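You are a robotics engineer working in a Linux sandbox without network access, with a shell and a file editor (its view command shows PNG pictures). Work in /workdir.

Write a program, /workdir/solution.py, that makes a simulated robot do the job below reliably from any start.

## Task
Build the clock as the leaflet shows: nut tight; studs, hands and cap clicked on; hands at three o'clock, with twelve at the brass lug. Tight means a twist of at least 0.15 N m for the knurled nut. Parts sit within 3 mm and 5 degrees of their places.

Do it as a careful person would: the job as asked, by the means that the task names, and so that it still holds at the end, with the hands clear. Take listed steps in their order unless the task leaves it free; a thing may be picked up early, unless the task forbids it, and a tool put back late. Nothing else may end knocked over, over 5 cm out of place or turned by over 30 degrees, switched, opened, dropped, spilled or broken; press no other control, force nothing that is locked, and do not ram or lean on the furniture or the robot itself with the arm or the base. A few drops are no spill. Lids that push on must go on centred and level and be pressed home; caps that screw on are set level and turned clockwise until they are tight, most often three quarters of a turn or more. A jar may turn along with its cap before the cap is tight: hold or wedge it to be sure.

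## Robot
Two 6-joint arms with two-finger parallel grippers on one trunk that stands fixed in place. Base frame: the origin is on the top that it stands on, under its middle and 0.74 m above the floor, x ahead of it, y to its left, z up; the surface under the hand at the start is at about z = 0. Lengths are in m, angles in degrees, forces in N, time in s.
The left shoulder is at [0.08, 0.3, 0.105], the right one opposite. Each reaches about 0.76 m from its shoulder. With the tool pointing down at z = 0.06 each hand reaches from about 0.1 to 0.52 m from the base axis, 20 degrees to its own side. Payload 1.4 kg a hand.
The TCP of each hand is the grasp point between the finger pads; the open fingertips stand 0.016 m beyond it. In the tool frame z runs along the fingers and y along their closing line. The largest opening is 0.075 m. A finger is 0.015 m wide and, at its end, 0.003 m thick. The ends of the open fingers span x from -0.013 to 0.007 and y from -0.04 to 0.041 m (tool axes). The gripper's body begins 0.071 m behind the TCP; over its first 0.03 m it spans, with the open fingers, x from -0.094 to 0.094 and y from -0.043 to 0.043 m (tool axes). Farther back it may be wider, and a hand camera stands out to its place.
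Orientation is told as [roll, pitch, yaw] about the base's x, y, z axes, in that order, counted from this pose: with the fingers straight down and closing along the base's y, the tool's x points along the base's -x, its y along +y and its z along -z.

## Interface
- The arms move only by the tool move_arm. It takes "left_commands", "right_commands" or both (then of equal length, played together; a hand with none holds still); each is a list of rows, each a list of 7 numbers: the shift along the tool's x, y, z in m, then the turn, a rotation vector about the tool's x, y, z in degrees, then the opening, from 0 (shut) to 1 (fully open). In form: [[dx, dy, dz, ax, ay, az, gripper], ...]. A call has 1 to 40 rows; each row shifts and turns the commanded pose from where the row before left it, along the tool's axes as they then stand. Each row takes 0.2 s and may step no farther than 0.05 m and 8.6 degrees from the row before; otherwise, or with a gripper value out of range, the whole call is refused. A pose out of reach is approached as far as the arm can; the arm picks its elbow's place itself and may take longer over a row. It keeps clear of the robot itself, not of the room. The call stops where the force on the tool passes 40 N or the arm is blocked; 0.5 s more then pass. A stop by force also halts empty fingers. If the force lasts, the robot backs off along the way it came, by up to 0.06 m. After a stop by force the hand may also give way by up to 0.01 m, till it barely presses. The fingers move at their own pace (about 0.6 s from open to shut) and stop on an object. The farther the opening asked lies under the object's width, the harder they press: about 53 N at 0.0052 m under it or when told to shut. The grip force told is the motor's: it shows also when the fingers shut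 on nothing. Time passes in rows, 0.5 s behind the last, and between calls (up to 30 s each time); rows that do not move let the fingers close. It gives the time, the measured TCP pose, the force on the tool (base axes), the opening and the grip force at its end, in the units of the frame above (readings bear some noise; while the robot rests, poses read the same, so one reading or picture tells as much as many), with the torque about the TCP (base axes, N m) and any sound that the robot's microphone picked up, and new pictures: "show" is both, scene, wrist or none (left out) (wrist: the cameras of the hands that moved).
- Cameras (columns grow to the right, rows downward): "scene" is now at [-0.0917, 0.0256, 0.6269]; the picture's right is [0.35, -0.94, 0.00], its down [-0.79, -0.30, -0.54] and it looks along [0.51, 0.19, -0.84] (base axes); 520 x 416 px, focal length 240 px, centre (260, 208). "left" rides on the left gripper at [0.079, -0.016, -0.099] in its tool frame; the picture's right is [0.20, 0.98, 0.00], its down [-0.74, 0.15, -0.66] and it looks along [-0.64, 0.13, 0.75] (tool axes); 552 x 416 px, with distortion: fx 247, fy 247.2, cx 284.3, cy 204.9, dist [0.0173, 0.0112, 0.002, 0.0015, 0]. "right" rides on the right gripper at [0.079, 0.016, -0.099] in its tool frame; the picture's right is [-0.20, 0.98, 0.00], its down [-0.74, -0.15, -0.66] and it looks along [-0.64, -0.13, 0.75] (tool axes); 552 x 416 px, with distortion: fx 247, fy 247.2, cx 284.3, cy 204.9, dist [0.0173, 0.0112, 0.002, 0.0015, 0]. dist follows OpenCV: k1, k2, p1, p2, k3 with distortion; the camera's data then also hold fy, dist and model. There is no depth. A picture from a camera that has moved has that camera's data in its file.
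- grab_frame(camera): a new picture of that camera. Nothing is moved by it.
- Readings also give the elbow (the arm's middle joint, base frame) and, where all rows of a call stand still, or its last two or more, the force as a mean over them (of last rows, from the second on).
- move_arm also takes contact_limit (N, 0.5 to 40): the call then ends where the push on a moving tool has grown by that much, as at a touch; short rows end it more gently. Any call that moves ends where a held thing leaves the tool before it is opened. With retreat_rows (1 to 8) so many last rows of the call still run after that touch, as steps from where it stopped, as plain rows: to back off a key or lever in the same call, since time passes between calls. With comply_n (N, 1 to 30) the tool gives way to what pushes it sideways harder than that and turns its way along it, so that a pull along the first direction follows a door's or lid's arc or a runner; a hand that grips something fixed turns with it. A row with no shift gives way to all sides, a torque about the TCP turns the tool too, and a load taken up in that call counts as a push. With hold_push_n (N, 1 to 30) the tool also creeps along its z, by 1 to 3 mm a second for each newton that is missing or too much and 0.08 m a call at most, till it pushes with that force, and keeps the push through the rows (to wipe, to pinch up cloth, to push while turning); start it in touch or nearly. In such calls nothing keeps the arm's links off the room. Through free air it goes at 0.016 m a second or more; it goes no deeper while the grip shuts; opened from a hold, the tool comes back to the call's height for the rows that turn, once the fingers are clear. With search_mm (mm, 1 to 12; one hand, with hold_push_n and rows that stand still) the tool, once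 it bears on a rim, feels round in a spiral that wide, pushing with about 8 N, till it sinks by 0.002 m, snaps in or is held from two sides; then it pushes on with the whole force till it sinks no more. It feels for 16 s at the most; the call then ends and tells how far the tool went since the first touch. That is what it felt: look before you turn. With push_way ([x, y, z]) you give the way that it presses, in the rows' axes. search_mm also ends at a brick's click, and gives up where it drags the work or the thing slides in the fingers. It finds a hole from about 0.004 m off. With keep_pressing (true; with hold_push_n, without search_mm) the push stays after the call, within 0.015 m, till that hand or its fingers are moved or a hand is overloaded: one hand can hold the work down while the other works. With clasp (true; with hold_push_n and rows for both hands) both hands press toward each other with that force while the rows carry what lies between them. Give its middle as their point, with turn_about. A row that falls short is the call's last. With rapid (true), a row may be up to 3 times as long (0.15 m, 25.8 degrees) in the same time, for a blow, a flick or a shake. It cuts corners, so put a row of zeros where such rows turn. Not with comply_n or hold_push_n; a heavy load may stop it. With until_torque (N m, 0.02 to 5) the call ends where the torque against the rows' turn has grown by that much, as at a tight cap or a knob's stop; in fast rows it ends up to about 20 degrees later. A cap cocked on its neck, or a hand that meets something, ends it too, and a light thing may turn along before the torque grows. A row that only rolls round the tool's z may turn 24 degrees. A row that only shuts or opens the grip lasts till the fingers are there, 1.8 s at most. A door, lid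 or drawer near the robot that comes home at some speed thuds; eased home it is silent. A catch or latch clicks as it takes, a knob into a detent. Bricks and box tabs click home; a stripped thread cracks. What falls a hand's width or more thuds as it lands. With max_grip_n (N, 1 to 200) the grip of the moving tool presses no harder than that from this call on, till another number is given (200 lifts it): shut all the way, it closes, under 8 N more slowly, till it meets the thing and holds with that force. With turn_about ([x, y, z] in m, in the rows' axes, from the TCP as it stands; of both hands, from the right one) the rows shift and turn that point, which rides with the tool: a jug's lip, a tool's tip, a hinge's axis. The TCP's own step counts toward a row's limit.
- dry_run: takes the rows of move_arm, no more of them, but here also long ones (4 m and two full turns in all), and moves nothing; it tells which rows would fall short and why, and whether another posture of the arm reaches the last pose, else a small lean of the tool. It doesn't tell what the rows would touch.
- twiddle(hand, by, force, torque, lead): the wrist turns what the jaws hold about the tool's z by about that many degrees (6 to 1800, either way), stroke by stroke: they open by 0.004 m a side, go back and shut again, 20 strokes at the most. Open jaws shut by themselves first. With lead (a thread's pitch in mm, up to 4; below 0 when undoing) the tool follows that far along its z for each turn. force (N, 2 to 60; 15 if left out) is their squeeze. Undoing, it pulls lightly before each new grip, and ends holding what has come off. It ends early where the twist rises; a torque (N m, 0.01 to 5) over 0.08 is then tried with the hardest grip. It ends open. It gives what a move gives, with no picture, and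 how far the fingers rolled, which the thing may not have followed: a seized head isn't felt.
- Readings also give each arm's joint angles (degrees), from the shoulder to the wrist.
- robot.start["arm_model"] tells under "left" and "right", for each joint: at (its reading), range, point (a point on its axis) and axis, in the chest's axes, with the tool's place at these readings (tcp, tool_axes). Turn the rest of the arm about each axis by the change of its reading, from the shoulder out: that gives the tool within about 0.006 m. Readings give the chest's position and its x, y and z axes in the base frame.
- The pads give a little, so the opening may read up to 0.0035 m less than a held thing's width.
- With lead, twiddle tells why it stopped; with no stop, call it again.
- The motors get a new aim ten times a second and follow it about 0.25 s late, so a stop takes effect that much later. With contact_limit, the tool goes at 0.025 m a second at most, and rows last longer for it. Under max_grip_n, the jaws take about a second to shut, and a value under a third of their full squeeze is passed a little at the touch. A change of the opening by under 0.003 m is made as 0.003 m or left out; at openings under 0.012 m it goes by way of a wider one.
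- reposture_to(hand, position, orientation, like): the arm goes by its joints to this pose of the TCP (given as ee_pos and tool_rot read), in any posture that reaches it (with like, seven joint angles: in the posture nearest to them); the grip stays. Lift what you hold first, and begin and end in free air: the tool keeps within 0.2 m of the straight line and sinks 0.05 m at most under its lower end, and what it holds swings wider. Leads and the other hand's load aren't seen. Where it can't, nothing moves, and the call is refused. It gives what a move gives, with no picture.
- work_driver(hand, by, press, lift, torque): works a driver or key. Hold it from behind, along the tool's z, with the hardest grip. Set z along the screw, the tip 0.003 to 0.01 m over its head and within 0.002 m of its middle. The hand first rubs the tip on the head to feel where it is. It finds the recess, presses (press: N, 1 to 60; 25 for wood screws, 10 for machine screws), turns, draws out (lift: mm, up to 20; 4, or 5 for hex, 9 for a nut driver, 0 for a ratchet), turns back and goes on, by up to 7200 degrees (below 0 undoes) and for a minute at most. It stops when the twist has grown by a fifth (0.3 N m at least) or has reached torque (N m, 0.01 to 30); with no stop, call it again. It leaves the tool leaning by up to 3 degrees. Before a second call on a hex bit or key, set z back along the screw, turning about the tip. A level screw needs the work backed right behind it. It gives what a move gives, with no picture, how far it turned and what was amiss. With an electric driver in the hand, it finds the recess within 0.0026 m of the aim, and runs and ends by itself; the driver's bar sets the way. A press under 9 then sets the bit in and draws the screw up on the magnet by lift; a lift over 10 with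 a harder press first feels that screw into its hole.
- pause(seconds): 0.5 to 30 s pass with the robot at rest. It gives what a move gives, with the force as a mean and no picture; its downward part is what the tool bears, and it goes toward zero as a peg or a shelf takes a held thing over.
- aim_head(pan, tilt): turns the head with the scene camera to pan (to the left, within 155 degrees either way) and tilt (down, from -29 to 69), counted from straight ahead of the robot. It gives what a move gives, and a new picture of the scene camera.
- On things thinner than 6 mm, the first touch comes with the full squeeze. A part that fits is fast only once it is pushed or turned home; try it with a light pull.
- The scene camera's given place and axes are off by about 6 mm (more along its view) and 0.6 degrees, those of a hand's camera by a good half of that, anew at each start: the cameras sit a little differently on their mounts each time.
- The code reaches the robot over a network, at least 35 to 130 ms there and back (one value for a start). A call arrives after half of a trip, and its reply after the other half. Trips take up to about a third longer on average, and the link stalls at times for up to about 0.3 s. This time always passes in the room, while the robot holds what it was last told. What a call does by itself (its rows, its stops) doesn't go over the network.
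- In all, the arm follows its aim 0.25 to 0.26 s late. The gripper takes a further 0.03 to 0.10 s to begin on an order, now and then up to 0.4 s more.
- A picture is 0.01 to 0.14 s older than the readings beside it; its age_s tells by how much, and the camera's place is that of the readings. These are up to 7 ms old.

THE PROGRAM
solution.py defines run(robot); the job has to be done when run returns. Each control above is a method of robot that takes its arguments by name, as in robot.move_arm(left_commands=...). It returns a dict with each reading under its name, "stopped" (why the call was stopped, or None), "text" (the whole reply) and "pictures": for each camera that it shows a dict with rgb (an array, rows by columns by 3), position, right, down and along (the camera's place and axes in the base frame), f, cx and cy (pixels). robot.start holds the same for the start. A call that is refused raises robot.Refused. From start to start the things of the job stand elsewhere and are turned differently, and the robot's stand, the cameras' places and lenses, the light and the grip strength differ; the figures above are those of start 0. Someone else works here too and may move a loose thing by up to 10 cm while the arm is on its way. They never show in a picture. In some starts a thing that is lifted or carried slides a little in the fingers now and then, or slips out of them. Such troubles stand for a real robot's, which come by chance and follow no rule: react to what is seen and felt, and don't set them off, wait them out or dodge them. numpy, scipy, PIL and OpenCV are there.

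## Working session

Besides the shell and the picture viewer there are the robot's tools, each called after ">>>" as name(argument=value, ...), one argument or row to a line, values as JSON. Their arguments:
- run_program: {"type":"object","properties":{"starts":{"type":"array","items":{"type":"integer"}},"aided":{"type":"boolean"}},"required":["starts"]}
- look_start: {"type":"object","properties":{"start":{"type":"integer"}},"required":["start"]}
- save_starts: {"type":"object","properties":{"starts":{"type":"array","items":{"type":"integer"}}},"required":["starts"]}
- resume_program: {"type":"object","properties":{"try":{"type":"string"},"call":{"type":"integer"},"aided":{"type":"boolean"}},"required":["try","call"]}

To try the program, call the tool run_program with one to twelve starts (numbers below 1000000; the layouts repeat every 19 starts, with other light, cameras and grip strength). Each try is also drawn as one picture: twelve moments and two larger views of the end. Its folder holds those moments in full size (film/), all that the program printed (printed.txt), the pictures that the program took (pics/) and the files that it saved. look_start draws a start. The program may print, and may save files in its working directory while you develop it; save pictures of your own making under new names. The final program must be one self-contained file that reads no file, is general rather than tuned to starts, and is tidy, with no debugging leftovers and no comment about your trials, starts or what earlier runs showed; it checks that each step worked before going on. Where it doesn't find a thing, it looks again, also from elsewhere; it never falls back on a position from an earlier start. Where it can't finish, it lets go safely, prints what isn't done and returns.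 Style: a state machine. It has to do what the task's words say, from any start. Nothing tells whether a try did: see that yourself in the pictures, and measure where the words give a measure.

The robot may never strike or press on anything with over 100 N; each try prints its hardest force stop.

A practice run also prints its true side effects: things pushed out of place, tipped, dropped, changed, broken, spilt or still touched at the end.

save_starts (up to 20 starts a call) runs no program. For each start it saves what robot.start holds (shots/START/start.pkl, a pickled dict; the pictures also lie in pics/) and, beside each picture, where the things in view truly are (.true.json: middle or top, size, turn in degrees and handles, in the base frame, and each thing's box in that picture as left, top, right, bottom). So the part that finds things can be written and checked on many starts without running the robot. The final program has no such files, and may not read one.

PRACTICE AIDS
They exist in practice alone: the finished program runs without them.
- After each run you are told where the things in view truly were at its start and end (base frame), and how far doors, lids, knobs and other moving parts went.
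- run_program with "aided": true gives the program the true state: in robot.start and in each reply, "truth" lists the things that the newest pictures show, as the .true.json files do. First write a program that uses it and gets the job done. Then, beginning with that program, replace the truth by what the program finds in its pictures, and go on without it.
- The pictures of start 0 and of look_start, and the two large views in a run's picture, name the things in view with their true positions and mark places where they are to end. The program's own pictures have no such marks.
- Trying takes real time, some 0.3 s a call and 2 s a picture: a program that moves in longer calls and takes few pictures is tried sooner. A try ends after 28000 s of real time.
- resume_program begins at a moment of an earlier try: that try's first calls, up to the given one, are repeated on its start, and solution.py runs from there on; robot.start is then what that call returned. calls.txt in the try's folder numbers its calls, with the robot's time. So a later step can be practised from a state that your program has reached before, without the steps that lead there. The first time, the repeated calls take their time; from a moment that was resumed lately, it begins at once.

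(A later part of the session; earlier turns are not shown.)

```bash
cd /workdir && cat src/f_rig.py && cat src/e_bench.py
```

```text
# ---------------------------------------------------------------- the bench as the cameras see it

UNSURE = np.array([10, 10, 6, 2, 2, 3]) * POSE_UNITS
KNOWN = np.array([5, 5, 3, 0.8, 0.8, 2]) * POSE_UNITS
LYING = np.array([8, 8, 0.3, 0.1, 0.1, 6]) * POSE_UNITS
FALLEN = np.array([10, 10, 10, 12, 12, 6]) * POSE_UNITS
SLID = np.array([4, 0.7, 4, 0.05, 0.05, 0.05]) * POSE_UNITS
SLID_AND_TURNED = np.array([4, 0.7, 4, 0.5, 6, 1.5]) * POSE_UNITS
STEADY = 0.2 * POSE_UNITS
SHIFTED = np.array([1, 1, 0.01, 0.01, 0.01, 0.01]) * POSE_UNITS
STOCKED_BOARD = BOARD + [solid for name in HANDS for solid in placed(PARTS[name].model, PARTS[name].stock)]


def fit_face(picture, guess, spread, reach, span=8):
    """The face: first its disc, then the turn at which its four holes show."""
    disc = fit_model(picture, FACE[:1] + FACE[5:], guess, spread, reach)
    holes = recognise(picture, untraced(FACE[:1]) + FACE[1:5], turnings(disc.pose, 2, span), SHIFTED, 2)
    fit = fit_model(picture, FACE, frame(disc.pose[:3, 3], holes.pose[:3, :3]), spread)
    log('face', disc.quality, holes.quality, fit.quality, pp(fit.pose), near('face', fit.pose))
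    return fit._replace(quality=min(fit.quality, 2 * holes.quality))


def fit_movement(picture, guess):
    """The movement: flat on the table, unless it fits much better at some height or tilt."""
    flat = recognise(picture, MOVEMENT, turnings(guess, 10), LYING * 2, 40)
    guesses = [shift(z=height * MM) @ each for height in (8, 20) for each in turnings(guess, 10)]
    fallen = fit_model(picture, MOVEMENT, recognise(picture, MOVEMENT, guesses, FALLEN, 40, 'floor').pose, FALLEN,
                       ground='floor')
    log('movement', flat.quality, fallen.quality, pp(fallen.pose))
    askew = fallen.quality > flat.quality + 0.1 and (tilt(fallen.pose) > 5 * DEG or fallen.pose[2, 3] > 6 * MM)
    return fallen if askew else flat._replace(pose=levelled(flat.pose))


def fit_before(picture, model, guess, spread, reach, scenery):
    """Fit a model that stands out against other solids, which are given in the base frame."""
    return fit_model(picture, untraced(placed(scenery, inverse(guess))) + model, guess, spread, reach)


class Rig(Bench):
    """Finds things, and learns from them how the arms' readings are off."""

    def __init__(self, robot):
        super().__init__(robot)
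        self.calibration = Calibration([self.left, self.right])
        self.fingers_seen = set()

    def scan(self, pan):
        """Likely places of the large things, by the head camera."""
        for arm in (self.left, self.right):
            self.park(arm)
        picture = Picture(self.robot.aim_head(pan=pan, tilt=58)['pictures']['scene'])
        for arm in (self.left, self.right):
            picture.cover += [ball[:3] + ball[3] * block(-1, 1, -1, 1, -1, 1) / MM
                              for ball in chain(*arm.hull(arm.joints))]
            picture.cover.append(arm.pivots[0] * [1, 1, 0] + block(-60, 55, -110, 110, 0, 30))
        picture.cover.append(np.vstack([cylinder(55, 0, 20), block(-200, 0, -45, 45, 0, 1)]))
        found = {name: find_outline(picture, *how) for name, how in OUTLINES.items()}
        log('scan', {name: [(round(score, 2), *(pose[:2, 3] / MM).round().tolist()) for score, pose in some[:2]] for name, some in found.items()})
        return {name: [pose @ at(0, 0, STAND_TOP * (name == 'face')) for score, pose in some if score > 0.2]
                for name, some in found.items()}

    def see_fingers(self, arm, picture):
        cover, picture.cover = picture.cover, picture.cover[:-2]
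        fit = fit_model(picture, fingertips(arm.opening), arm.tool, [4, 4, 4, 0.05, 0.05, 0.05] * POSE_UNITS, reach=16)
        picture.cover = cover
        log('fingers', arm.side, fit.quality, difference(arm.tool, fit.pose)[:3] / MM)
        if fit.quality > 0.75 and self.calibration.saw_fingers(arm, picture, fit):
            self.fingers_seen.add(arm.side)

    def see_mark(self, arm, picture, name, fit):
        """Take in a fit of the case or the board."""
        log('mark', arm.side, name, fit.quality, difference(self.places[name], fit.pose) / POSE_UNITS)
        if fit.quality < 0.55:
            return False
        taken = self.calibration.saw_mark(arm, name, picture, fit)
        self.places.update({mark: self.calibration.mark(mark) for mark in self.calibration.marks})
        log('   taken', taken, pp(self.places[name]), near(name, self.places[name]))
        return taken

    def walk_round(self, arm, name, views):
        """Pictures of the case or the board from several sides. They also show where the fingers are."""
        pictures = []
        for turned, height, back in views:
            picture = self.view(arm, self.places[name][:3, 3], height, turned * DEG, back)
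            if picture is not None:
                self.see_fingers(arm, picture)
                pictures.append(picture)
        return pictures

    def identify(self, arm, name, pictures):
        """Find out which way round the case or the board lies, by the picture that shows it best."""
        guess, model = self.places[name], CASE if name == 'case' else STOCKED_BOARD
        guesses = turnings(guess, 5) if name == 'case' else [each for quarter in turnings(guess, 90)
                                                             for each in turnings(quarter, 3, 6)]
        fits = [recognise(arm.locate(picture), model, guesses, UNSURE, 45) for picture in pictures]
        log('identify', name, [(round(fit.quality, 2), round(heading(fit.pose) / DEG)) for fit in fits], near(name, guess))
        best = max(fits, key=lambda fit: fit.quality, default=None)
        if best is None or best.quality < 0.65:
            raise Setback('the %s is not to be made out' % name)
        self.calibration.add_mark(name, best.pose)
        self.places[name] = self.calibration.mark(name)

    def study(self, arm, name, pictures):
        """Learn from pictures of the case or the board; tells in how many of them it was seen."""
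        seen = 0
        for picture in pictures:
            fit = fit_model(arm.locate(picture), CASE if name == 'case' else BOARD, self.places[name], UNSURE, 30)
            seen += self.see_mark(arm, picture, name, fit)
        return seen

    def scenery(self):
        """What may lie behind a part in a picture, in the base frame."""
        return placed(BOARD, self.places['board']) + placed(clock(self.fitted), self.case)

    def see_board(self, picture):
        """The board's pose by this picture, or None."""
        fit = fit_model(picture, BOARD, self.places['board'], UNSURE, 30)
        log('board', fit.quality, fit.count, difference(self.places['board'], fit.pose) / POSE_UNITS)
        return fit.pose if fit.quality > 0.75 else None

    def see_part(self, picture, name, guess, reach, least=0.42):
        """Where a part lies that is expected at a pose, or None."""
        scenery = placed(self.scenery(), frame((guess - self.places.get(name, guess))[:3, 3]))
        fit = fit_before(picture, placed(PARTS[name].model, inverse(levelled(guess)) @ guess), levelled(guess), LYING,
                         reach, scenery)
        log('see', name, fit.quality, fit.count, difference(guess, fit.pose) / POSE_UNITS, near(name, fit.pose))
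        if fit.quality < least or fit.count < 8:
            return None
        turned = heading(fit.pose) - heading(guess) if name in POINTED else 0.0
        return frame((*fit.pose[:2, 3], guess[2, 3])) @ turn(z=turned) @ frame(axes=guess[:3, :3])

    def views(self, point, height, turns=(0,), back=0.01):
        """Pictures of a place from these sides, each by the nearer hand that can show it."""
        arms = sorted((self.left, self.right), key=lambda arm: norm(point - arm.pivots[0]) + 0.1 * (arm is self.right))
        for turned in turns:
            for arm in arms:
                picture = self.view(arm, point, height, turned * DEG, back)
                if picture is not None:
                    yield picture
                    break

    def spot(self, picture, name, around, radius):
        """Where a picture shows the colour and outline of a small part, away from the other things; best first."""
        posts = self.posts([name])
        found = [(score, pose) for ground in np.array([0, BOARD_TOP, FACE_TOP]) * MM
                 for score, pose in find_part(picture, name, ground, around, radius)
                 if score > 0.33 and self.ground(pose[:3, 3]) == ground
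                 and post_gaps(np.r_[pose[:2, 3], ground, 0] + MM * np.array([(0, 0, 2, 0), (0, 0, 12, 3)]), posts) > 0]
        log('spot', name, [(round(score, 2), *(pose[:3, 3] / MM).round().tolist()) for score, pose in found], near(name, frame(around)))
        return [pose for _, pose in sorted(found, key=lambda each: -each[0])]

    def confirm(self, name, guess):
        """The place of a small part by a close look at where it seems to lie, or None."""
        for picture in self.views(guess[:3, 3], guess[2, 3] + 0.06):
            for closer in self.spot(picture, name, guess[:3, 3], 0.02)[:1]:
                place = self.see_part(picture, name, closer, 8)
                if place is not None and coverage(picture, PARTS[name].model, place) > 0.45:
                    return place
        return None

    def search(self, name, around):
        """Where a small part lies, by views of the place where it was last and then of the whole bench; or None."""
        bench = [(x, y, 0) for y in (0, 0.2, -0.2, 0.4) for x in (0.22, 0.42)] + [(0.07, 0.13, 0), (0.07, -0.13, 0)]
        for point, turns in [(around * [1, 1, 0], (0, 75, -75)), *((np.array(each), (0,)) for each in bench)]:
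            for picture in self.views(point, 0.13, turns):
                for guess in self.spot(picture, name, point, 0.15)[:2]:
                    place = self.confirm(name, guess)
                    if place is not None:
                        return place
        return None

    def see_lie(self, name):
        """The pose of a part that may have toppled, by which of its lies best explains views from three sides."""
        place, (bore, tips) = self.places[name], LIES[name]
        point, scenery = place[:3, 3], self.scenery()
        lies = [place] + [toppled(name, point, yaw * DEG, tip * DEG)
                          for tip in tips for yaw in range(0, 360 if tip < 180 else 1, 15)]
        scores = np.zeros(len(lies))
        for picture in self.views(point, point[2] + 0.06, (0, 100, -100), 0.05):
            scores[0] += 2
            for i, pose in enumerate(lies):
                model, ray = PARTS[name].model, picture.pose[:3, 3] - point
                if bore and pose[:3, 2] @ ray < -0.2 * norm(ray):
                    model = model + [Solid(sheet(ring(bore), 0), 'dark')]
                model = placed(model, frame(-point) @ pose)
                found = fit_before(picture, model, frame(point), SHIFTED * 8, 10, scenery).pose
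                scores[i] += support(picture, untraced(placed(scenery, inverse(found))) + model, found)
        log('lie', name, round(tilt(lies[scores.argmax()]) / DEG), {t: round(max(s for s, p in zip(scores, lies) if abs(tilt(p) / DEG - t) < 3)) for t in (0, *tips)}, near(name, place))
        return lies[scores.argmax()]

    def see_clock(self, picture, hidden=()):
        """The case's pose by a picture of it and all that is on it, partly behind solids given in the base frame."""
        model = clock(self.fitted) + untraced(placed(hidden, inverse(self.case)))
        fit = fit_model(picture, model, self.case, KNOWN, 10)
        log('clock', fit.quality, difference(self.case, fit.pose) / POSE_UNITS, near('case', fit.pose))
        if fit.quality < 0.5:
            raise Setback('the clock is not to be seen where it stood')
        return fit

    def see_seated(self, picture, name):
        """How a part on the clock is shifted and turned from its seat; None if the picture does not show it there."""
        part = PARTS[name]
        others = [each for each in self.fitted if each != name]
        case = self.see_clock(picture, placed(part.model, self.case @ part.seat)).pose
        seat = case @ part.seat
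        fit = max((fit_before(picture, part.model, guess, LYING, 8, placed(clock(others), case))
                   for guess in (turnings(seat, 8, 40) if name in HANDS else [seat])), key=lambda each: each.quality)
        covered = fit.quality - 0.15 if name in POINTED else coverage(picture, part.model, seat)
        log('inspect', name, fit.quality, covered, difference(seat, fit.pose) / POSE_UNITS, near(name, fit.pose))
        if covered < 0.45:
            return None
        return difference(seat, fit.pose) * (fit.quality > 0.6)

    def follow_case(self, picture, fit):
        self.calibration.loosen('case')
        self.see_mark(self.left, picture, 'case', fit)

    def seat_by_picture(self, picture, name, case, hidden):
        """A part's seat in the case's frame, moved to where the spindle or the pin shows."""
        seat = PARTS[name].seat
        if name == 'movement':
            return seat
        model = [solid._replace(traced=solid.traced and np.abs(solid.corners - seat[:3, 3])[:, :2].max() < 0.013
                                and solid.paint != 'hole') for solid in clock(self.fitted)]
        fit = fit_model(picture, model + untraced(placed(hidden, inverse(case))), case, SHIFTED)
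        log('seat', fit.quality, fit.count, difference(case, fit.pose)[:2] / MM)
        sound = fit.quality > 0.65 and norm(difference(case, fit.pose)[:2]) < MM
        return inverse(case) @ fit.pose @ seat if sound else seat

# ---------------------------------------------------------------- the work bench: keeping clear, and getting about

POSTS = {**{name: [(0, 0, part.width / 2, 11)] for name, part in PARTS.items()},
         'case': [(0, 0, 73, RIM + 1), (95, 0, 30, 9)] + [(x, y, 5, PIN_TOP + 1) for x, y in PINS],
         'board': [(0, 0, 88, 8)] + [(x, y, 30, 8) for x in (-66, 66) for y in (-58, 58)]
         + [(*part.stock[:2, 3] / MM, 5, 24) for part in PARTS.values() if part.stock is not None],
         'movement': [(-4, 0, 43, 17), (0, 0, 6, 54)], 'face': [(0, 0, 86, 9)], 'washer': [(0, 0, 14, 4)],
         'hour hand': [(x, 0, 8, 7) for x in range(0, 37, 12)], 'minute hand': [(x, 0, 8, 7) for x in range(0, 61, 12)],
         'stand': [(0, 0, 44, STAND_TOP + 1)], 'leaflet': []}
"""Upright cylinders (x, y, radius, top) round each thing."""
GRIP_ROOM = 16 * MM
LAYING_DIP, LAYING_HEIGHT = 9 * DEG, 49 * MM


class Bench:
    """Both arms, and the places of the things on the table."""

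    def __init__(self, robot):
        self.robot = robot
        self.left, self.right = Arm(robot, 'left'), Arm(robot, 'right')
        self.places = {}
        self.fitted = []

    @property
    def case(self):
        return self.places['case']

    def other(self, arm):
        return self.right if arm is self.left else self.left

    def things(self):
        return {**self.places, **{name: self.case @ PARTS[name].seat for name in self.fitted}}

    def posts(self, without=()):
        """Upright cylinders (x, y, radius, top) round the things on the table."""
        return np.array([(*carry(pose, (x * MM, y * MM, 0))[:2], radius * MM, pose[2, 3] + top * MM)
                         for name, pose in self.things().items() if name not in without
                         for x, y, radius, top in POSTS[name]]).reshape(-1, 4)

    def ground(self, point):
        """The height of the flat top under a point."""
        if 'face' in self.fitted and norm((point - self.case[:3, 3])[:2]) < 0.085:
            return FACE_TOP * MM
        x, y, _ = carry(inverse(self.places['board']), point)
        return BOARD_TOP * MM if abs(x) < 0.09 and abs(y) < 0.0815 else 0.0

    def headroom(self, arm, joints):
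        """How far the hand and forearm keep from what is tall: the leaflet, the wall and the robot itself."""
        hand, forearm, upper = arm.hull(joints)
        moving = np.vstack([hand, forearm[:4]])
        trunk = np.array([(0, 0, 0.05, 1), (*arm.pivots[0, :2], 0.065, 0.15),
                          (*self.other(arm).pivots[0, :2], 0.08, 0.2)])
        gaps = [post_gaps(moving, trunk), ball_gaps(hand, upper[1:]), (moving[:, 1] - moving[:, 3] + 0.43).min()]
        if 'leaflet' in self.places:
            x, y, z = carry(inverse(self.places['leaflet']), moving[:, :3]).T
            outside = np.maximum.reduce([0.34 * z - 0.94 * x, abs(y) - 0.21, z - 0.265])
            spare = np.array([12] * 4 + [40] * 2 + [12] * 2 + [40] * 5) * MM
            gaps.append((outside - moving[:, 3] - spare).min())
        return min(gaps)

    def clearance(self, arm, joints, without=()):
        """The same, with the table, the things on it, and the other kit that lies beyond the face's stand."""
        hand = arm.hull(joints).hand
        floor = np.clip(hand[:, 1] + hand[:, 3] - self.places['stand'][1, 3] - 0.095, 0, 0.032)
        return min(self.headroom(arm, joints), post_gaps(hand, self.posts(without)),
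                   (hand[:, 2] - hand[:, 3] - floor)[1:].min())

    def ease(self, arm, tools, without=()):
        """How much room the arm has at these poses, in mm from things or degrees from its joints' limits."""
        least = 15.0
        for tool in tools:
            joints = arm.posture(tool)
            if arm.leeway(joints) < 3 * DEG:
                return -1.0
            least = min(least, 2 * (arm.leeway(joints) / DEG - 3), self.clearance(arm, joints, without) / MM - 2)
        return least

    def aloft(self, arm, tool, height=0.0):
        """A posture with the fingertips at least this high above their place in a pose, leaning out if it is far."""
        tip = tip_of(tool)
        for lean in np.arange(0, 51, 5) * DEG:
            joints = arm.posture(shift(z=max(0, height - tip[2])) @ leaning(tool, arm.bearing(tip), lean))
            if arm.leeway(joints) > 2.5 * DEG:
                return joints
        return None

    def travel(self, arm, tool, hang=0.0):
        """Go to a pose: high enough over what lies on the way, and drawing the arm in to pass what is tall."""
        goal = self.aloft(arm, tool)
        if goal is None:
            raise Setback('the %s hand cannot reach the place' % arm.side)
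        way = np.array([tip_of(arm.tool_at(joints)) for joints in np.linspace(arm.joints, goal, 14)])
        posts = self.posts()
        near = (np.linalg.norm(way[:, None, :2] - posts[:, :2], axis=2) < posts[:, 2] + 0.07).any(0)
        height = posts[near, 3].max(initial=0.03) + hang + 0.016
        first, last = (joints if raised is None else raised for joints, raised in
                       ((arm.joints, self.aloft(arm, arm.tool, height)), (goal, self.aloft(arm, tool, height))))

        def room(via):
            stops = [first, *via, last]
            return min(0, *(self.headroom(arm, joints)
                            for leg in zip(stops, stops[1:]) for joints in np.linspace(*leg, 12)))

        inward = [arm.drawn_in(first), arm.drawn_in(last)]
        via = max(([], inward[:1], inward[1:], inward), key=lambda via: round(room(via), 3))
        log('travel', arm.side, 'via', len(via), 'room', room(via) / MM, 'height', height / MM)
        stops = [first] * int(way[0, 2] < height - 0.004) + via + [last] * int(way[-1, 2] < height - 0.004)
        arm.swing(*stops, goal)

    def park(self, arm):
        yaw, reach = (70 * DEG, 0.25) if arm is self.left else (-5 * DEG, 0.22)
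        goal = upright(arm.pivots[0] * [1, 1, 0] + reach * level(yaw) + 0.13 * UP, yaw)
        if norm(arm.tool[:3, 3] - goal[:3, 3]) > 0.03:
            self.travel(arm, goal)

    def viewpoint(self, arm, point, height, turned=0.0, back=0.0):
        """A pose to look at a point from, the camera turned about it from the arm's bearing; or None."""
        for extra, short in product(np.array([0, 30, -30, 60, -60, 90, -90, 120, -120]) * DEG, (0, 0.04)):
            yaw = arm.bearing(point) + turned + extra
            tool = upright((*(point[:2] - (back + short) * level(yaw)[:2]), height), yaw)
            joints = self.aloft(arm, tool)
            if joints is not None and self.clearance(arm, joints) > 0.004:
                return tool
        return None

    def view(self, arm, point, height, turned, back):
        """A picture of a point from such a viewpoint, or None where the arm cannot get there."""
        tool = self.viewpoint(arm, point, height, turned, back)
        if tool is None:
            return None
        self.park(self.other(arm))
        arm.set_grip(FULL_OPENING, wait=False)
        with suppress(OutOfReach):
            self.travel(arm, tool)
        return arm.look()

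    # -- planning

    def grasps(self, arm, name, place, lean=0.0):
        """Tool poses in the frame of a part by which the arm can take it from this place; the movement's spindle."""
        hold, possible = (21, self.reaches) if name == 'movement' else (PARTS[name].hold, self.can_take)
        for yaw in (0, np.pi) if name in HANDS else arm.bearing(place[:3, 3]) + ROLLS - heading(place):
            grasp = upright((0, 0, hold * MM), yaw, lean)
            if possible(arm, name, place @ grasp):
                yield grasp

    def reaches(self, arm, name, tool):
        return self.ease(arm, [tool, shift(z=0.03) @ tool], [name]) > 1

    def can_take(self, arm, name, tool):
        """Whether the arm reaches a pose, with room for its open fingers right down to the ground."""
        fingers = [(finger.corners[:, None] + finger.corners).reshape(-1, 3) / 2
                   for finger in fingertips(PARTS[name].width * MM + GRIP_ROOM)]
        points = carry(tool, np.vstack(fingers))
        points[:, 2] += self.ground(tip_of(tool)) + 5 * MM - points[:, 2].min()
        return (post_gaps(np.c_[points, np.zeros(len(points))], self.posts([name])) > 3 * MM
                and self.reaches(arm, name, tool))

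    def fitting_grasp(self, name, place):
        """The grasp by which the left hand can take a part from this place to its seat, or None."""
        if name not in POINTED:
            return next(self.grasps(self.left, name, place), None)
        grasp = upright((-4 * MM * (name == 'movement'), 0, PARTS[name].hold * MM), 0)
        return grasp if self.can_take(self.left, name, place @ grasp) else None

    def free_spots(self, name):
        """Places on the table within reach of both hands, the freest first."""
        grid = np.array(list(product(np.arange(0.12, 0.45, 0.005), np.arange(-0.2, 0.2, 0.005), [0])))
        posts = self.posts([name])
        room = (np.linalg.norm(grid[:, None, :2] - posts[:, :2], axis=2) - posts[:, 2]).min(1)
        reach = np.maximum(*(np.linalg.norm((grid - arm.pivots[0])[:, :2], axis=1) - most
                             for arm, most in ((self.left, 0.41), (self.right, 0.44))))
        merit = np.minimum(room, 0.075) + 0.15 * np.minimum(np.linalg.norm(grid, axis=1), 0.25) - (reach > 0)
        for _ in range(4):
            spot = grid[merit.argmax()]
            merit[np.linalg.norm(grid - spot, axis=1) < 0.025] = -1
            yield spot

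    def handover_place(self, arm, name, grasp):
        """Where the arm can put a part down so that the left hand can take it on to its seat, or None."""
        posts = self.posts([name])
        outline = np.vstack([solid.corners for solid in PARTS[name].model])
        for spot in self.free_spots(name):
            for roll in ROLLS:
                place = frame(spot) @ turn(z=arm.bearing(spot) + roll - heading(grasp @ frame(axes=TOOL_DOWN)))
                if (post_gaps(np.c_[carry(place, outline), np.zeros(len(outline))], posts) > 0.012
                        and self.can_take(arm, name, place @ grasp) and self.fitting_grasp(name, place) is not None):
                    return place
        return None

    def plan_pick(self, name):
        """The arm and grasp to take a part with, and where to put it down if it cannot go straight to its seat."""
        place = self.places[name]
        if name in LIES and tilt(place) > 45 * DEG:
            return self.plan_righting(name)
        grasp = self.fitting_grasp(name, place)
        if grasp is not None:
            return self.left, grasp, None
        for lean, arm in product(np.array([0, 10, -10, 20, -20, 28, 36, 45]) * DEG, (self.right, self.left)):
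            for grasp in self.grasps(arm, name, place, lean):
                handover = self.handover_place(arm, name, grasp)
                if handover is not None:
                    return arm, grasp, handover
        raise Setback('the %s lies out of reach' % name)

    def plan_righting(self, name):
        """The same for a toppled part. Taken with the fingers leaning back from its top and put down with them
        leaning forward, it tips over toward upright. Where it lies badly for that, it is first moved as it lies."""
        def possible(arm, tool, lean):
            return self.can_take(arm, name, tool) and self.headroom(arm, arm.posture(tool)) > 0.07 * np.sin(abs(lean))

        place = self.places[name]
        middle, top = carry(place, middle_of(name)), np.arctan2(place[1, 2], place[0, 2])
        inverted = tilt(place) > 160 * DEG
        tipping = [(-32, 45, 0)] if inverted else [(-25, 35, 0), (-15, 40, 0)]
        moving = [(lean, lean, across) for lean in (0, 12, -12, 24) for across in (0, 90, -90, 180)]
        for (lean, final, across), arm in product(np.radians(tipping + moving), (self.left, self.right)):
            for yaw in arm.bearing(middle) + ROLLS if inverted else [top + across]:
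                tool = upright(middle, yaw, lean) @ shift(z=3 * MM)
                for spot, roll in product(self.free_spots(name), ROLLS) if possible(arm, tool, lean) else ():
                    put = upright(spot + 10 * MM * UP, arm.bearing(spot) + roll + across, final) @ shift(z=3 * MM)
                    if possible(arm, put, final):
                        log('righting', arm.side, lean / DEG, final / DEG, across / DEG, yaw / DEG, spot / MM, roll / DEG)
                        return arm, inverse(place) @ tool, put @ inverse(tool) @ place
        raise Setback('the %s has toppled where no hand gets at it' % name)

    def plan_face(self, attempt):
        """How to carry the face by its rim: the arm, its side, its yaw and dip there, and its yaw at the case.
        Every second attempt comes from another side, where there is one."""
        face, plans = self.places['face'], []
        turned = wrap(heading(self.case) - heading(face), np.pi / 2)
        for arm, side, yaw in product((self.right, self.left), (1, -1), np.arange(-120, 141, 3) * DEG):
            laying = rim_pinch(self.case @ shift(z=LAYING_HEIGHT + 0.012), yaw + turned, LAYING_DIP, side)
            room = self.ease(arm, [laying, laying @ shift(z=-0.03), shift(z=0.045) @ laying], ['case', 'face'])
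            for dip in np.array([14, 19, 24, 28, 33, 38]) * DEG if room > 0 else ():
                pinch = rim_pinch(face, yaw, dip, side)
                raised, before = rim_raised(face, yaw, dip, side), pinch @ shift(z=-0.035)
                tools = [pinch, before, raised, shift(z=0.07) @ before, shift(z=0.06) @ raised]
                ease = min(room, self.ease(arm, tools, ['face', 'stand']))
                if ease > 0:
                    plans.append((dip / DEG - ease, (arm, side, yaw, dip, yaw + turned)))
        log('face plans', [(round(c), p[0].side, p[1], *np.degrees(p[2:]).round().astype(int).tolist()) for c, p in sorted(plans, key=lambda plan: plan[0])[:4]])
        if not plans:
            raise Setback('no hand can carry the face to the case')
        distinct = []
        for _, plan in sorted(plans, key=lambda each: each[0]):
            if all(plan[:2] != other[:2] or abs(plan[2] - other[2]) > 14 * DEG for other in distinct):
                distinct.append(plan)
        return distinct[attempt // 2 % len(distinct)]

    def plan_push(self, tips, yaw):
        """An arm, and its poses with the back of a finger at these points, facing along yaw."""
        for lean, arm, side in product(np.arange(0, 41, 8) * DEG, (self.left, self.right), (1, -1)):
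            tools = [leaning(upright(tip, yaw + side * np.pi / 2), arm.bearing(tip), lean) for tip in tips]
            if self.ease(arm, tools, ['face', 'case']) > 0:
                return arm, tools
        raise Setback('no hand gets to the rim of the face')

    def watching(self, arm, point):
        """A pose from which the arm can watch the other one work at a point."""
        busy = np.vstack(self.other(arm).hull(self.other(arm).joints))
        for back, turned in product((0.04, 0.07, 0.1), ROLLS[:7]):
            yaw = arm.bearing(point) + turned
            tool = upright(point - back * level(yaw) + 0.145 * UP, yaw)
            joints = self.aloft(arm, tool)
            if (joints is not None and self.clearance(arm, joints) > 0.004
                    and ball_gaps(np.vstack(arm.hull(joints)), busy) > 0.025):
                return tool
        raise Setback('the %s hand has no room to watch' % arm.side)
```

```bash
cd /workdir && cat src/c_models.py && cat dev/final.py dev/sub.py && cmp solution.py dev/final_047.py && echo same
```

```text
# ---------------------------------------------------------------- what the things look like (sizes in mm)

PAINT = {name: np.array(rgb, float) for name, rgb in dict(
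    table=(118, 135, 103), wood=(132, 109, 69), wall=(104, 93, 60), floor=(100, 80, 50), dark=(44, 33, 22),
    grey=(120, 122, 109), brass=(112, 85, 24), black=(42, 43, 38), blue=(28, 54, 76), hole=(30, 33, 27),
    board=(83, 65, 43), edge=(60, 56, 38), white=(155, 159, 142), steel=(85, 89, 78), red=(145, 43, 35),
    yellow=(165, 138, 40), orange=(134, 91, 46), mirror=(60, 62, 56)).items()}

FLOOR, GUIDE_TOP, RIM, FACE_TOP, PIN_TOP = 10, 19, 26, 34, 41
BOARD_TOP, STAND_TOP = 7, 30
COLLAR_TOP, SLEEVE_TOP, SHAFT_TOP = 45, 52, 63
PINS = [(64, 0), (0, -64), (-64, 0), (0, 64)]
FINGERTIP = 15


def sheet(outline, z):
    return np.c_[outline, np.full(len(outline), z)] * MM


def prism(outline, low, high):
    return np.vstack([sheet(outline, low), sheet(outline, high)])


def ring(radius, x=0.0, y=0.0):
    angles = np.linspace(0, 2 * np.pi, 96 if radius > 20 else 32, endpoint=False)
    return np.c_[x + radius * np.cos(angles), y + radius * np.sin(angles)]


def oblong(x0, x1, y0, y1, pieces=1):
    corners = np.array([(x0, y0), (x1, y0), (x1, y1), (x0, y1)], float)
    return np.linspace(corners, np.roll(corners, -1, 0), pieces, endpoint=False, axis=1).reshape(-1, 2)


def cylinder(radius, low, high, x=0.0, y=0.0):
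    return prism(ring(radius, x, y), low, high)


def domed(radius, low, shoulder, top_radius, top, x=0.0, y=0.0):
    return np.vstack([cylinder(radius, low, shoulder, x, y), sheet(ring(top_radius, x, y), top)])


def block(x0, x1, y0, y1, low, high):
    return prism(oblong(x0, x1, y0, y1), low, high)


def placed(solids, pose):
    return [solid._replace(corners=carry(pose, solid.corners)) for solid in solids]


def untraced(solids):
    return [solid._replace(traced=False) for solid in solids]


def clock_hand(paint, length, shoulder, half_width):
    outline = np.array([(0, -half_width), (shoulder, -half_width), (length, 0), (shoulder, half_width),
                        (0, half_width)])
    return [Solid(prism(outline, 2, 4.7), paint), Solid(cylinder(8, 0, 6), paint)]


CLAMPS = ([Solid(sheet(oblong(70, 112, -13, 13), 2.5), 'brass')]
          + [Solid(sheet(oblong(84, 116, 12.8 * side, 28.8 * side), 7.5), 'grey') for side in (-1, 1)]
          + [Solid(carry(turn(z=angle * DEG), sheet(oblong(73, 89, -16, 16), 7.5)), 'grey')
             for angle in (60, 180, 300)])
TUB = [Solid(cylinder(72, 0, RIM), 'wall', False), Solid(sheet(ring(60), RIM), 'floor', False)]
GUIDES = [Solid(block(x0 * along - 4, 36.2 * along - 4, y0 * across, 32.2 * across, FLOOR + 0.6, GUIDE_TOP), 'dark')
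          for along in (-1, 1) for across in (-1, 1) for x0, y0 in ((32.6, 15.2), (20.8, 28.6))]
RIM_BAND = [Solid(sheet(np.vstack([ring(72), [(72, 0), (56.7, 0)], ring(56.7)[::-1]]), RIM), 'wood', convex=False)]
CASE_PINS = [Solid(domed(2.8, RIM, PIN_TOP - 0.5, 1.8, PIN_TOP + 0.5, x, y), 'brass') for x, y in PINS]
CASE = CLAMPS + TUB + GUIDES + RIM_BAND + CASE_PINS
BOARD_OUTLINE = oblong(-90, 90, -81.5, 81.5, 6)
BOARD = [Solid(sheet(BOARD_OUTLINE, 0), 'edge', traced=False, convex=False),
         Solid(sheet(BOARD_OUTLINE, BOARD_TOP), 'board', convex=False)]
MOVEMENT_BOX = [Solid(block(-35.45, 27.4, -27.5, 27.5, 0.4, 16), 'black'),
                Solid(sheet(np.array([(25.7, 0), (15.2, 7.3), (15.2, -7.3)]), 16), 'white'),
                Solid(sheet(oblong(-33.6, -19.2, -12.3, 24.8), 16), 'grey'),
                Solid(sheet(oblong(-33.6, -19.2, -24.8, -12.3), 16), 'orange')]
SPINDLE = [Solid(cylinder(4.75, 16, 34.8), 'brass'), Solid(cylinder(3.25, 34.8, 41.6), 'white'),
           Solid(cylinder(2, 41.6, 52.9), 'steel')]
MOVEMENT = MOVEMENT_BOX + SPINDLE
FACE = ([Solid(cylinder(85, 0, 8), 'blue')] + [Solid(sheet(ring(3.6, x, y), 8), 'hole') for x, y in PINS]
        + [Solid(sheet(ring(20), 8), 'white', False), Solid(sheet(ring(5.3), 8), 'hole')])
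WASHER = [Solid(sheet(ring(13.8), 3), 'mirror')]
NUT = [Solid(cylinder(11.3, 0, 6), 'brass')]
STUD = [Solid(domed(6.8, 0, 8.8, 5.5, 10), 'brass')]
HOUR_HAND = clock_hand('yellow', 42, 30, 6)
MINUTE_HAND = clock_hand('red', 68, 55.5, 4.5)
CAP = [Solid(domed(6.2, 0, 6.7, 5.1, 8.3), 'white')]

Part = namedtuple('Part', 'model width hold stock seat ledges probe')
"""width: between the fingers; hold: of the fingertips above its bottom; stock: its place on the peg board;
seat: its place in the case; ledges: heights above the seat where it can catch on its way down;
probe: how far off the middle it is sure to rest on the first ledge."""
PARTS = {
    'movement': Part(MOVEMENT, 56, 3, None, at(0, 0, FLOOR), (9,), 0),
    'face': Part(FACE, 8, 2, None, at(0, 0, RIM), (), 0),
    'washer': Part(WASHER, 28, -3, at(-60, 58.8, 16), at(0, 0, FACE_TOP), (29, 18, 11), 8),
    'nut': Part(NUT, 23, -1, at(0, 58.8, 16), at(0, 0, 37), (26, 15), 7),
    **{'stud at %d' % hour: Part(STUD, 14, 3, at(x, -61.4, 16), at(*pin, FACE_TOP), (7,), 4.5)
       for hour, x, pin in zip((12, 3, 6, 9), (-66, -22, 22, 66), PINS)},
    'hour hand': Part(HOUR_HAND, 16, 1.5, at(-70, 18.4, 16), at(0, 0, COLLAR_TOP, -90), (18, 7), 5),
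    'minute hand': Part(MINUTE_HAND, 16, 1.5, at(60, -21.4, 16, 180), at(0, 0, SLEEVE_TOP), (11,), 4.5),
    'cap': Part(CAP, 12, 2.5, at(60, 58.8, 16), at(0, 0, 58), (5,), 3.5)}
HANDS = ('hour hand', 'minute hand')
POINTED = ('movement', *HANDS)
STUDS = tuple(name for name, part in PARTS.items() if part.model is STUD)
LIES = {'nut': (0, [88]), 'cap': (2.3, [88, 139, 180]), **dict.fromkeys(STUDS, (3.1, [88, 180]))}
"""The parts that can topple: the radius of the bore that marks their underside, and the tilts they can rest at."""


def middle_of(name):
    return UP * max(solid.corners[:, 2].max() for solid in PARTS[name].model) / 2


def toppled(name, point, yaw, tip):
    """The pose of a part with its middle above a point of a flat top, tipped by this angle toward yaw."""
    pose = turn(z=yaw) @ turn(y=tip) @ frame(-middle_of(name))
    return frame(point - UP * carry(pose, PARTS[name].model[0].corners)[:, 2].min()) @ pose


def resting(name, place):
    """The pose of a part on a flat top: a hand tips over until its point touches."""
    droop = {'hour hand': 3.5 * DEG, 'minute hand': 2 * DEG}.get(name, 0.0)
    return levelled(place) @ shift(z=8 * MM * droop) @ turn(y=droop)


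def clock(fitted):
    """The case with these parts on it."""
    def seated(name):
        return placed(PARTS[name].model, PARTS[name].seat) if name in fitted else []

    def spindle(index, low):
        piece = placed(SPINDLE, PARTS['movement'].seat)[index]
        return [piece._replace(corners=np.maximum(piece.corners, (-1, -1, low * MM)))]

    if 'face' not in fitted:
        return CLAMPS + TUB + GUIDES + RIM_BAND + seated('movement') + CASE_PINS
    solids = seated('face')
    for name, (x, y) in zip(STUDS, PINS):
        solids += seated(name) or [Solid(domed(2.8, FACE_TOP, PIN_TOP - 0.5, 1.8, PIN_TOP + 0.5, x, y), 'brass')]
    solids += seated('washer') + (seated('nut') or spindle(0, 37 if 'washer' in fitted else FACE_TOP))
    solids += seated('hour hand') or spindle(1, COLLAR_TOP)
    return solids + seated('minute hand') + (seated('cap') or spindle(2, 58 if 'minute hand' in fitted else 0))


def fingertips(opening):
    """The ends of both fingers, in the tool frame."""
    corners = [(6.5, 0, 13.5), (5, 0, 15), (-5.4, 0, 15), (6.5, 2.4, 13.5), (5, 2.4, 15), (-5.4, 2.4, 15),
               (6.5, 0, -10), (-26.8, 0, -10), (5.9, 7, -10), (-26.8, 9, -10)]
    return [Solid(np.array([(x, side * (opening / 2 / MM + 0.2 + y), z) for x, y, z in corners]) * MM, 'black')
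            for side in (-1, 1)]


def gripper_shape(opening, tips=True):
    """Convex pieces of the gripper, in the tool frame."""
    pieces = [block(-90, 20, -65, 65, -100, -58)]
    sections = [(-10, -28, 9), (-30, -46, 16), (-60, -60, 27)]
    for side in (-1, 1):
        for pair in zip(sections, sections[1:]):
            pieces.append(np.array([(x, side * (opening / 2 / MM + y), z) for z, far, thick in pair
                                    for x in (7, far) for y in (0, thick)]) * MM)
    return pieces + [solid.corners for solid in fingertips(opening) if tips]

import re,glob,ast,sys
text=''.join(open(f).read() for f in sorted(glob.glob('/workdir/src/*.py')))
tree=ast.parse(text); drop=set()
for n in ast.walk(tree):
    if isinstance(n,ast.Expr) and isinstance(n.value,ast.Call) and getattr(n.value.func,'id','') in ('log','log_arm','log_state','log_loss'):
        drop|=set(range(n.lineno,n.end_lineno+1))
text=''.join(l for i,l in enumerate(text.splitlines(True),1) if i not in drop)
text=re.sub(r'\n{4,}','\n\n\n',text); text=re.sub(r'\n+(# -{20})',r'\n\n\n\1',text)
tree=ast.parse(text)
open(sys.argv[1] if len(sys.argv)>1 else '/workdir/solution.py','w').write(text)
for i,l in enumerate(text.splitlines(),1):
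    if len(l)>120: print('long',i,len(l),l.strip()[:70])
words=re.findall(r'[A-Za-z_][A-Za-z_0-9]*',text)
names={n.name for n in ast.walk(tree) if isinstance(n,(ast.FunctionDef,ast.ClassDef))}|{n.id for n in ast.walk(tree) if isinstance(n,ast.Name)}|{a.arg for n in ast.walk(tree) if isinstance(n,ast.arguments) for a in n.args}|{n.attr for n in ast.walk(tree) if isinstance(n,ast.Attribute) and isinstance(n.ctx,ast.Store)}
import builtins
print('once:',[n for n in sorted(names) if words.count(n)==1 and not hasattr(builtins,n) and n.upper() not in words])
for f in ast.walk(tree):
    if isinstance(f,ast.FunctionDef):
        st={n.id for n in ast.walk(f) if isinstance(n,ast.Name) and isinstance(n.ctx,ast.Store)}|{a.arg for a in f.args.args}
        ld={n.id for n in ast.walk(f) if isinstance(n,ast.Name) and isinstance(n.ctx,ast.Load)}
        if st-ld-{'_','self'}: print('unused in',f.name,st-ld-{'_','self'})
print(len(text.splitlines()),'lines')
def sub(f,*pairs):
    f='/workdir/'+f; s=open(f).read()
    for a,b in zip(pairs[::2],pairs[1::2]):
        assert s.count(a)==1,(f,s.count(a),a); s=s.replace(a,b)
    open(f,'w').write(s)
def between(f,a,b,new):
    f='/workdir/'+f; s=open(f).read(); i=s.index(a); j=s.index(b,i) if b else len(s); open(f,'w').write(s[:i]+new+s[j:])
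same
```

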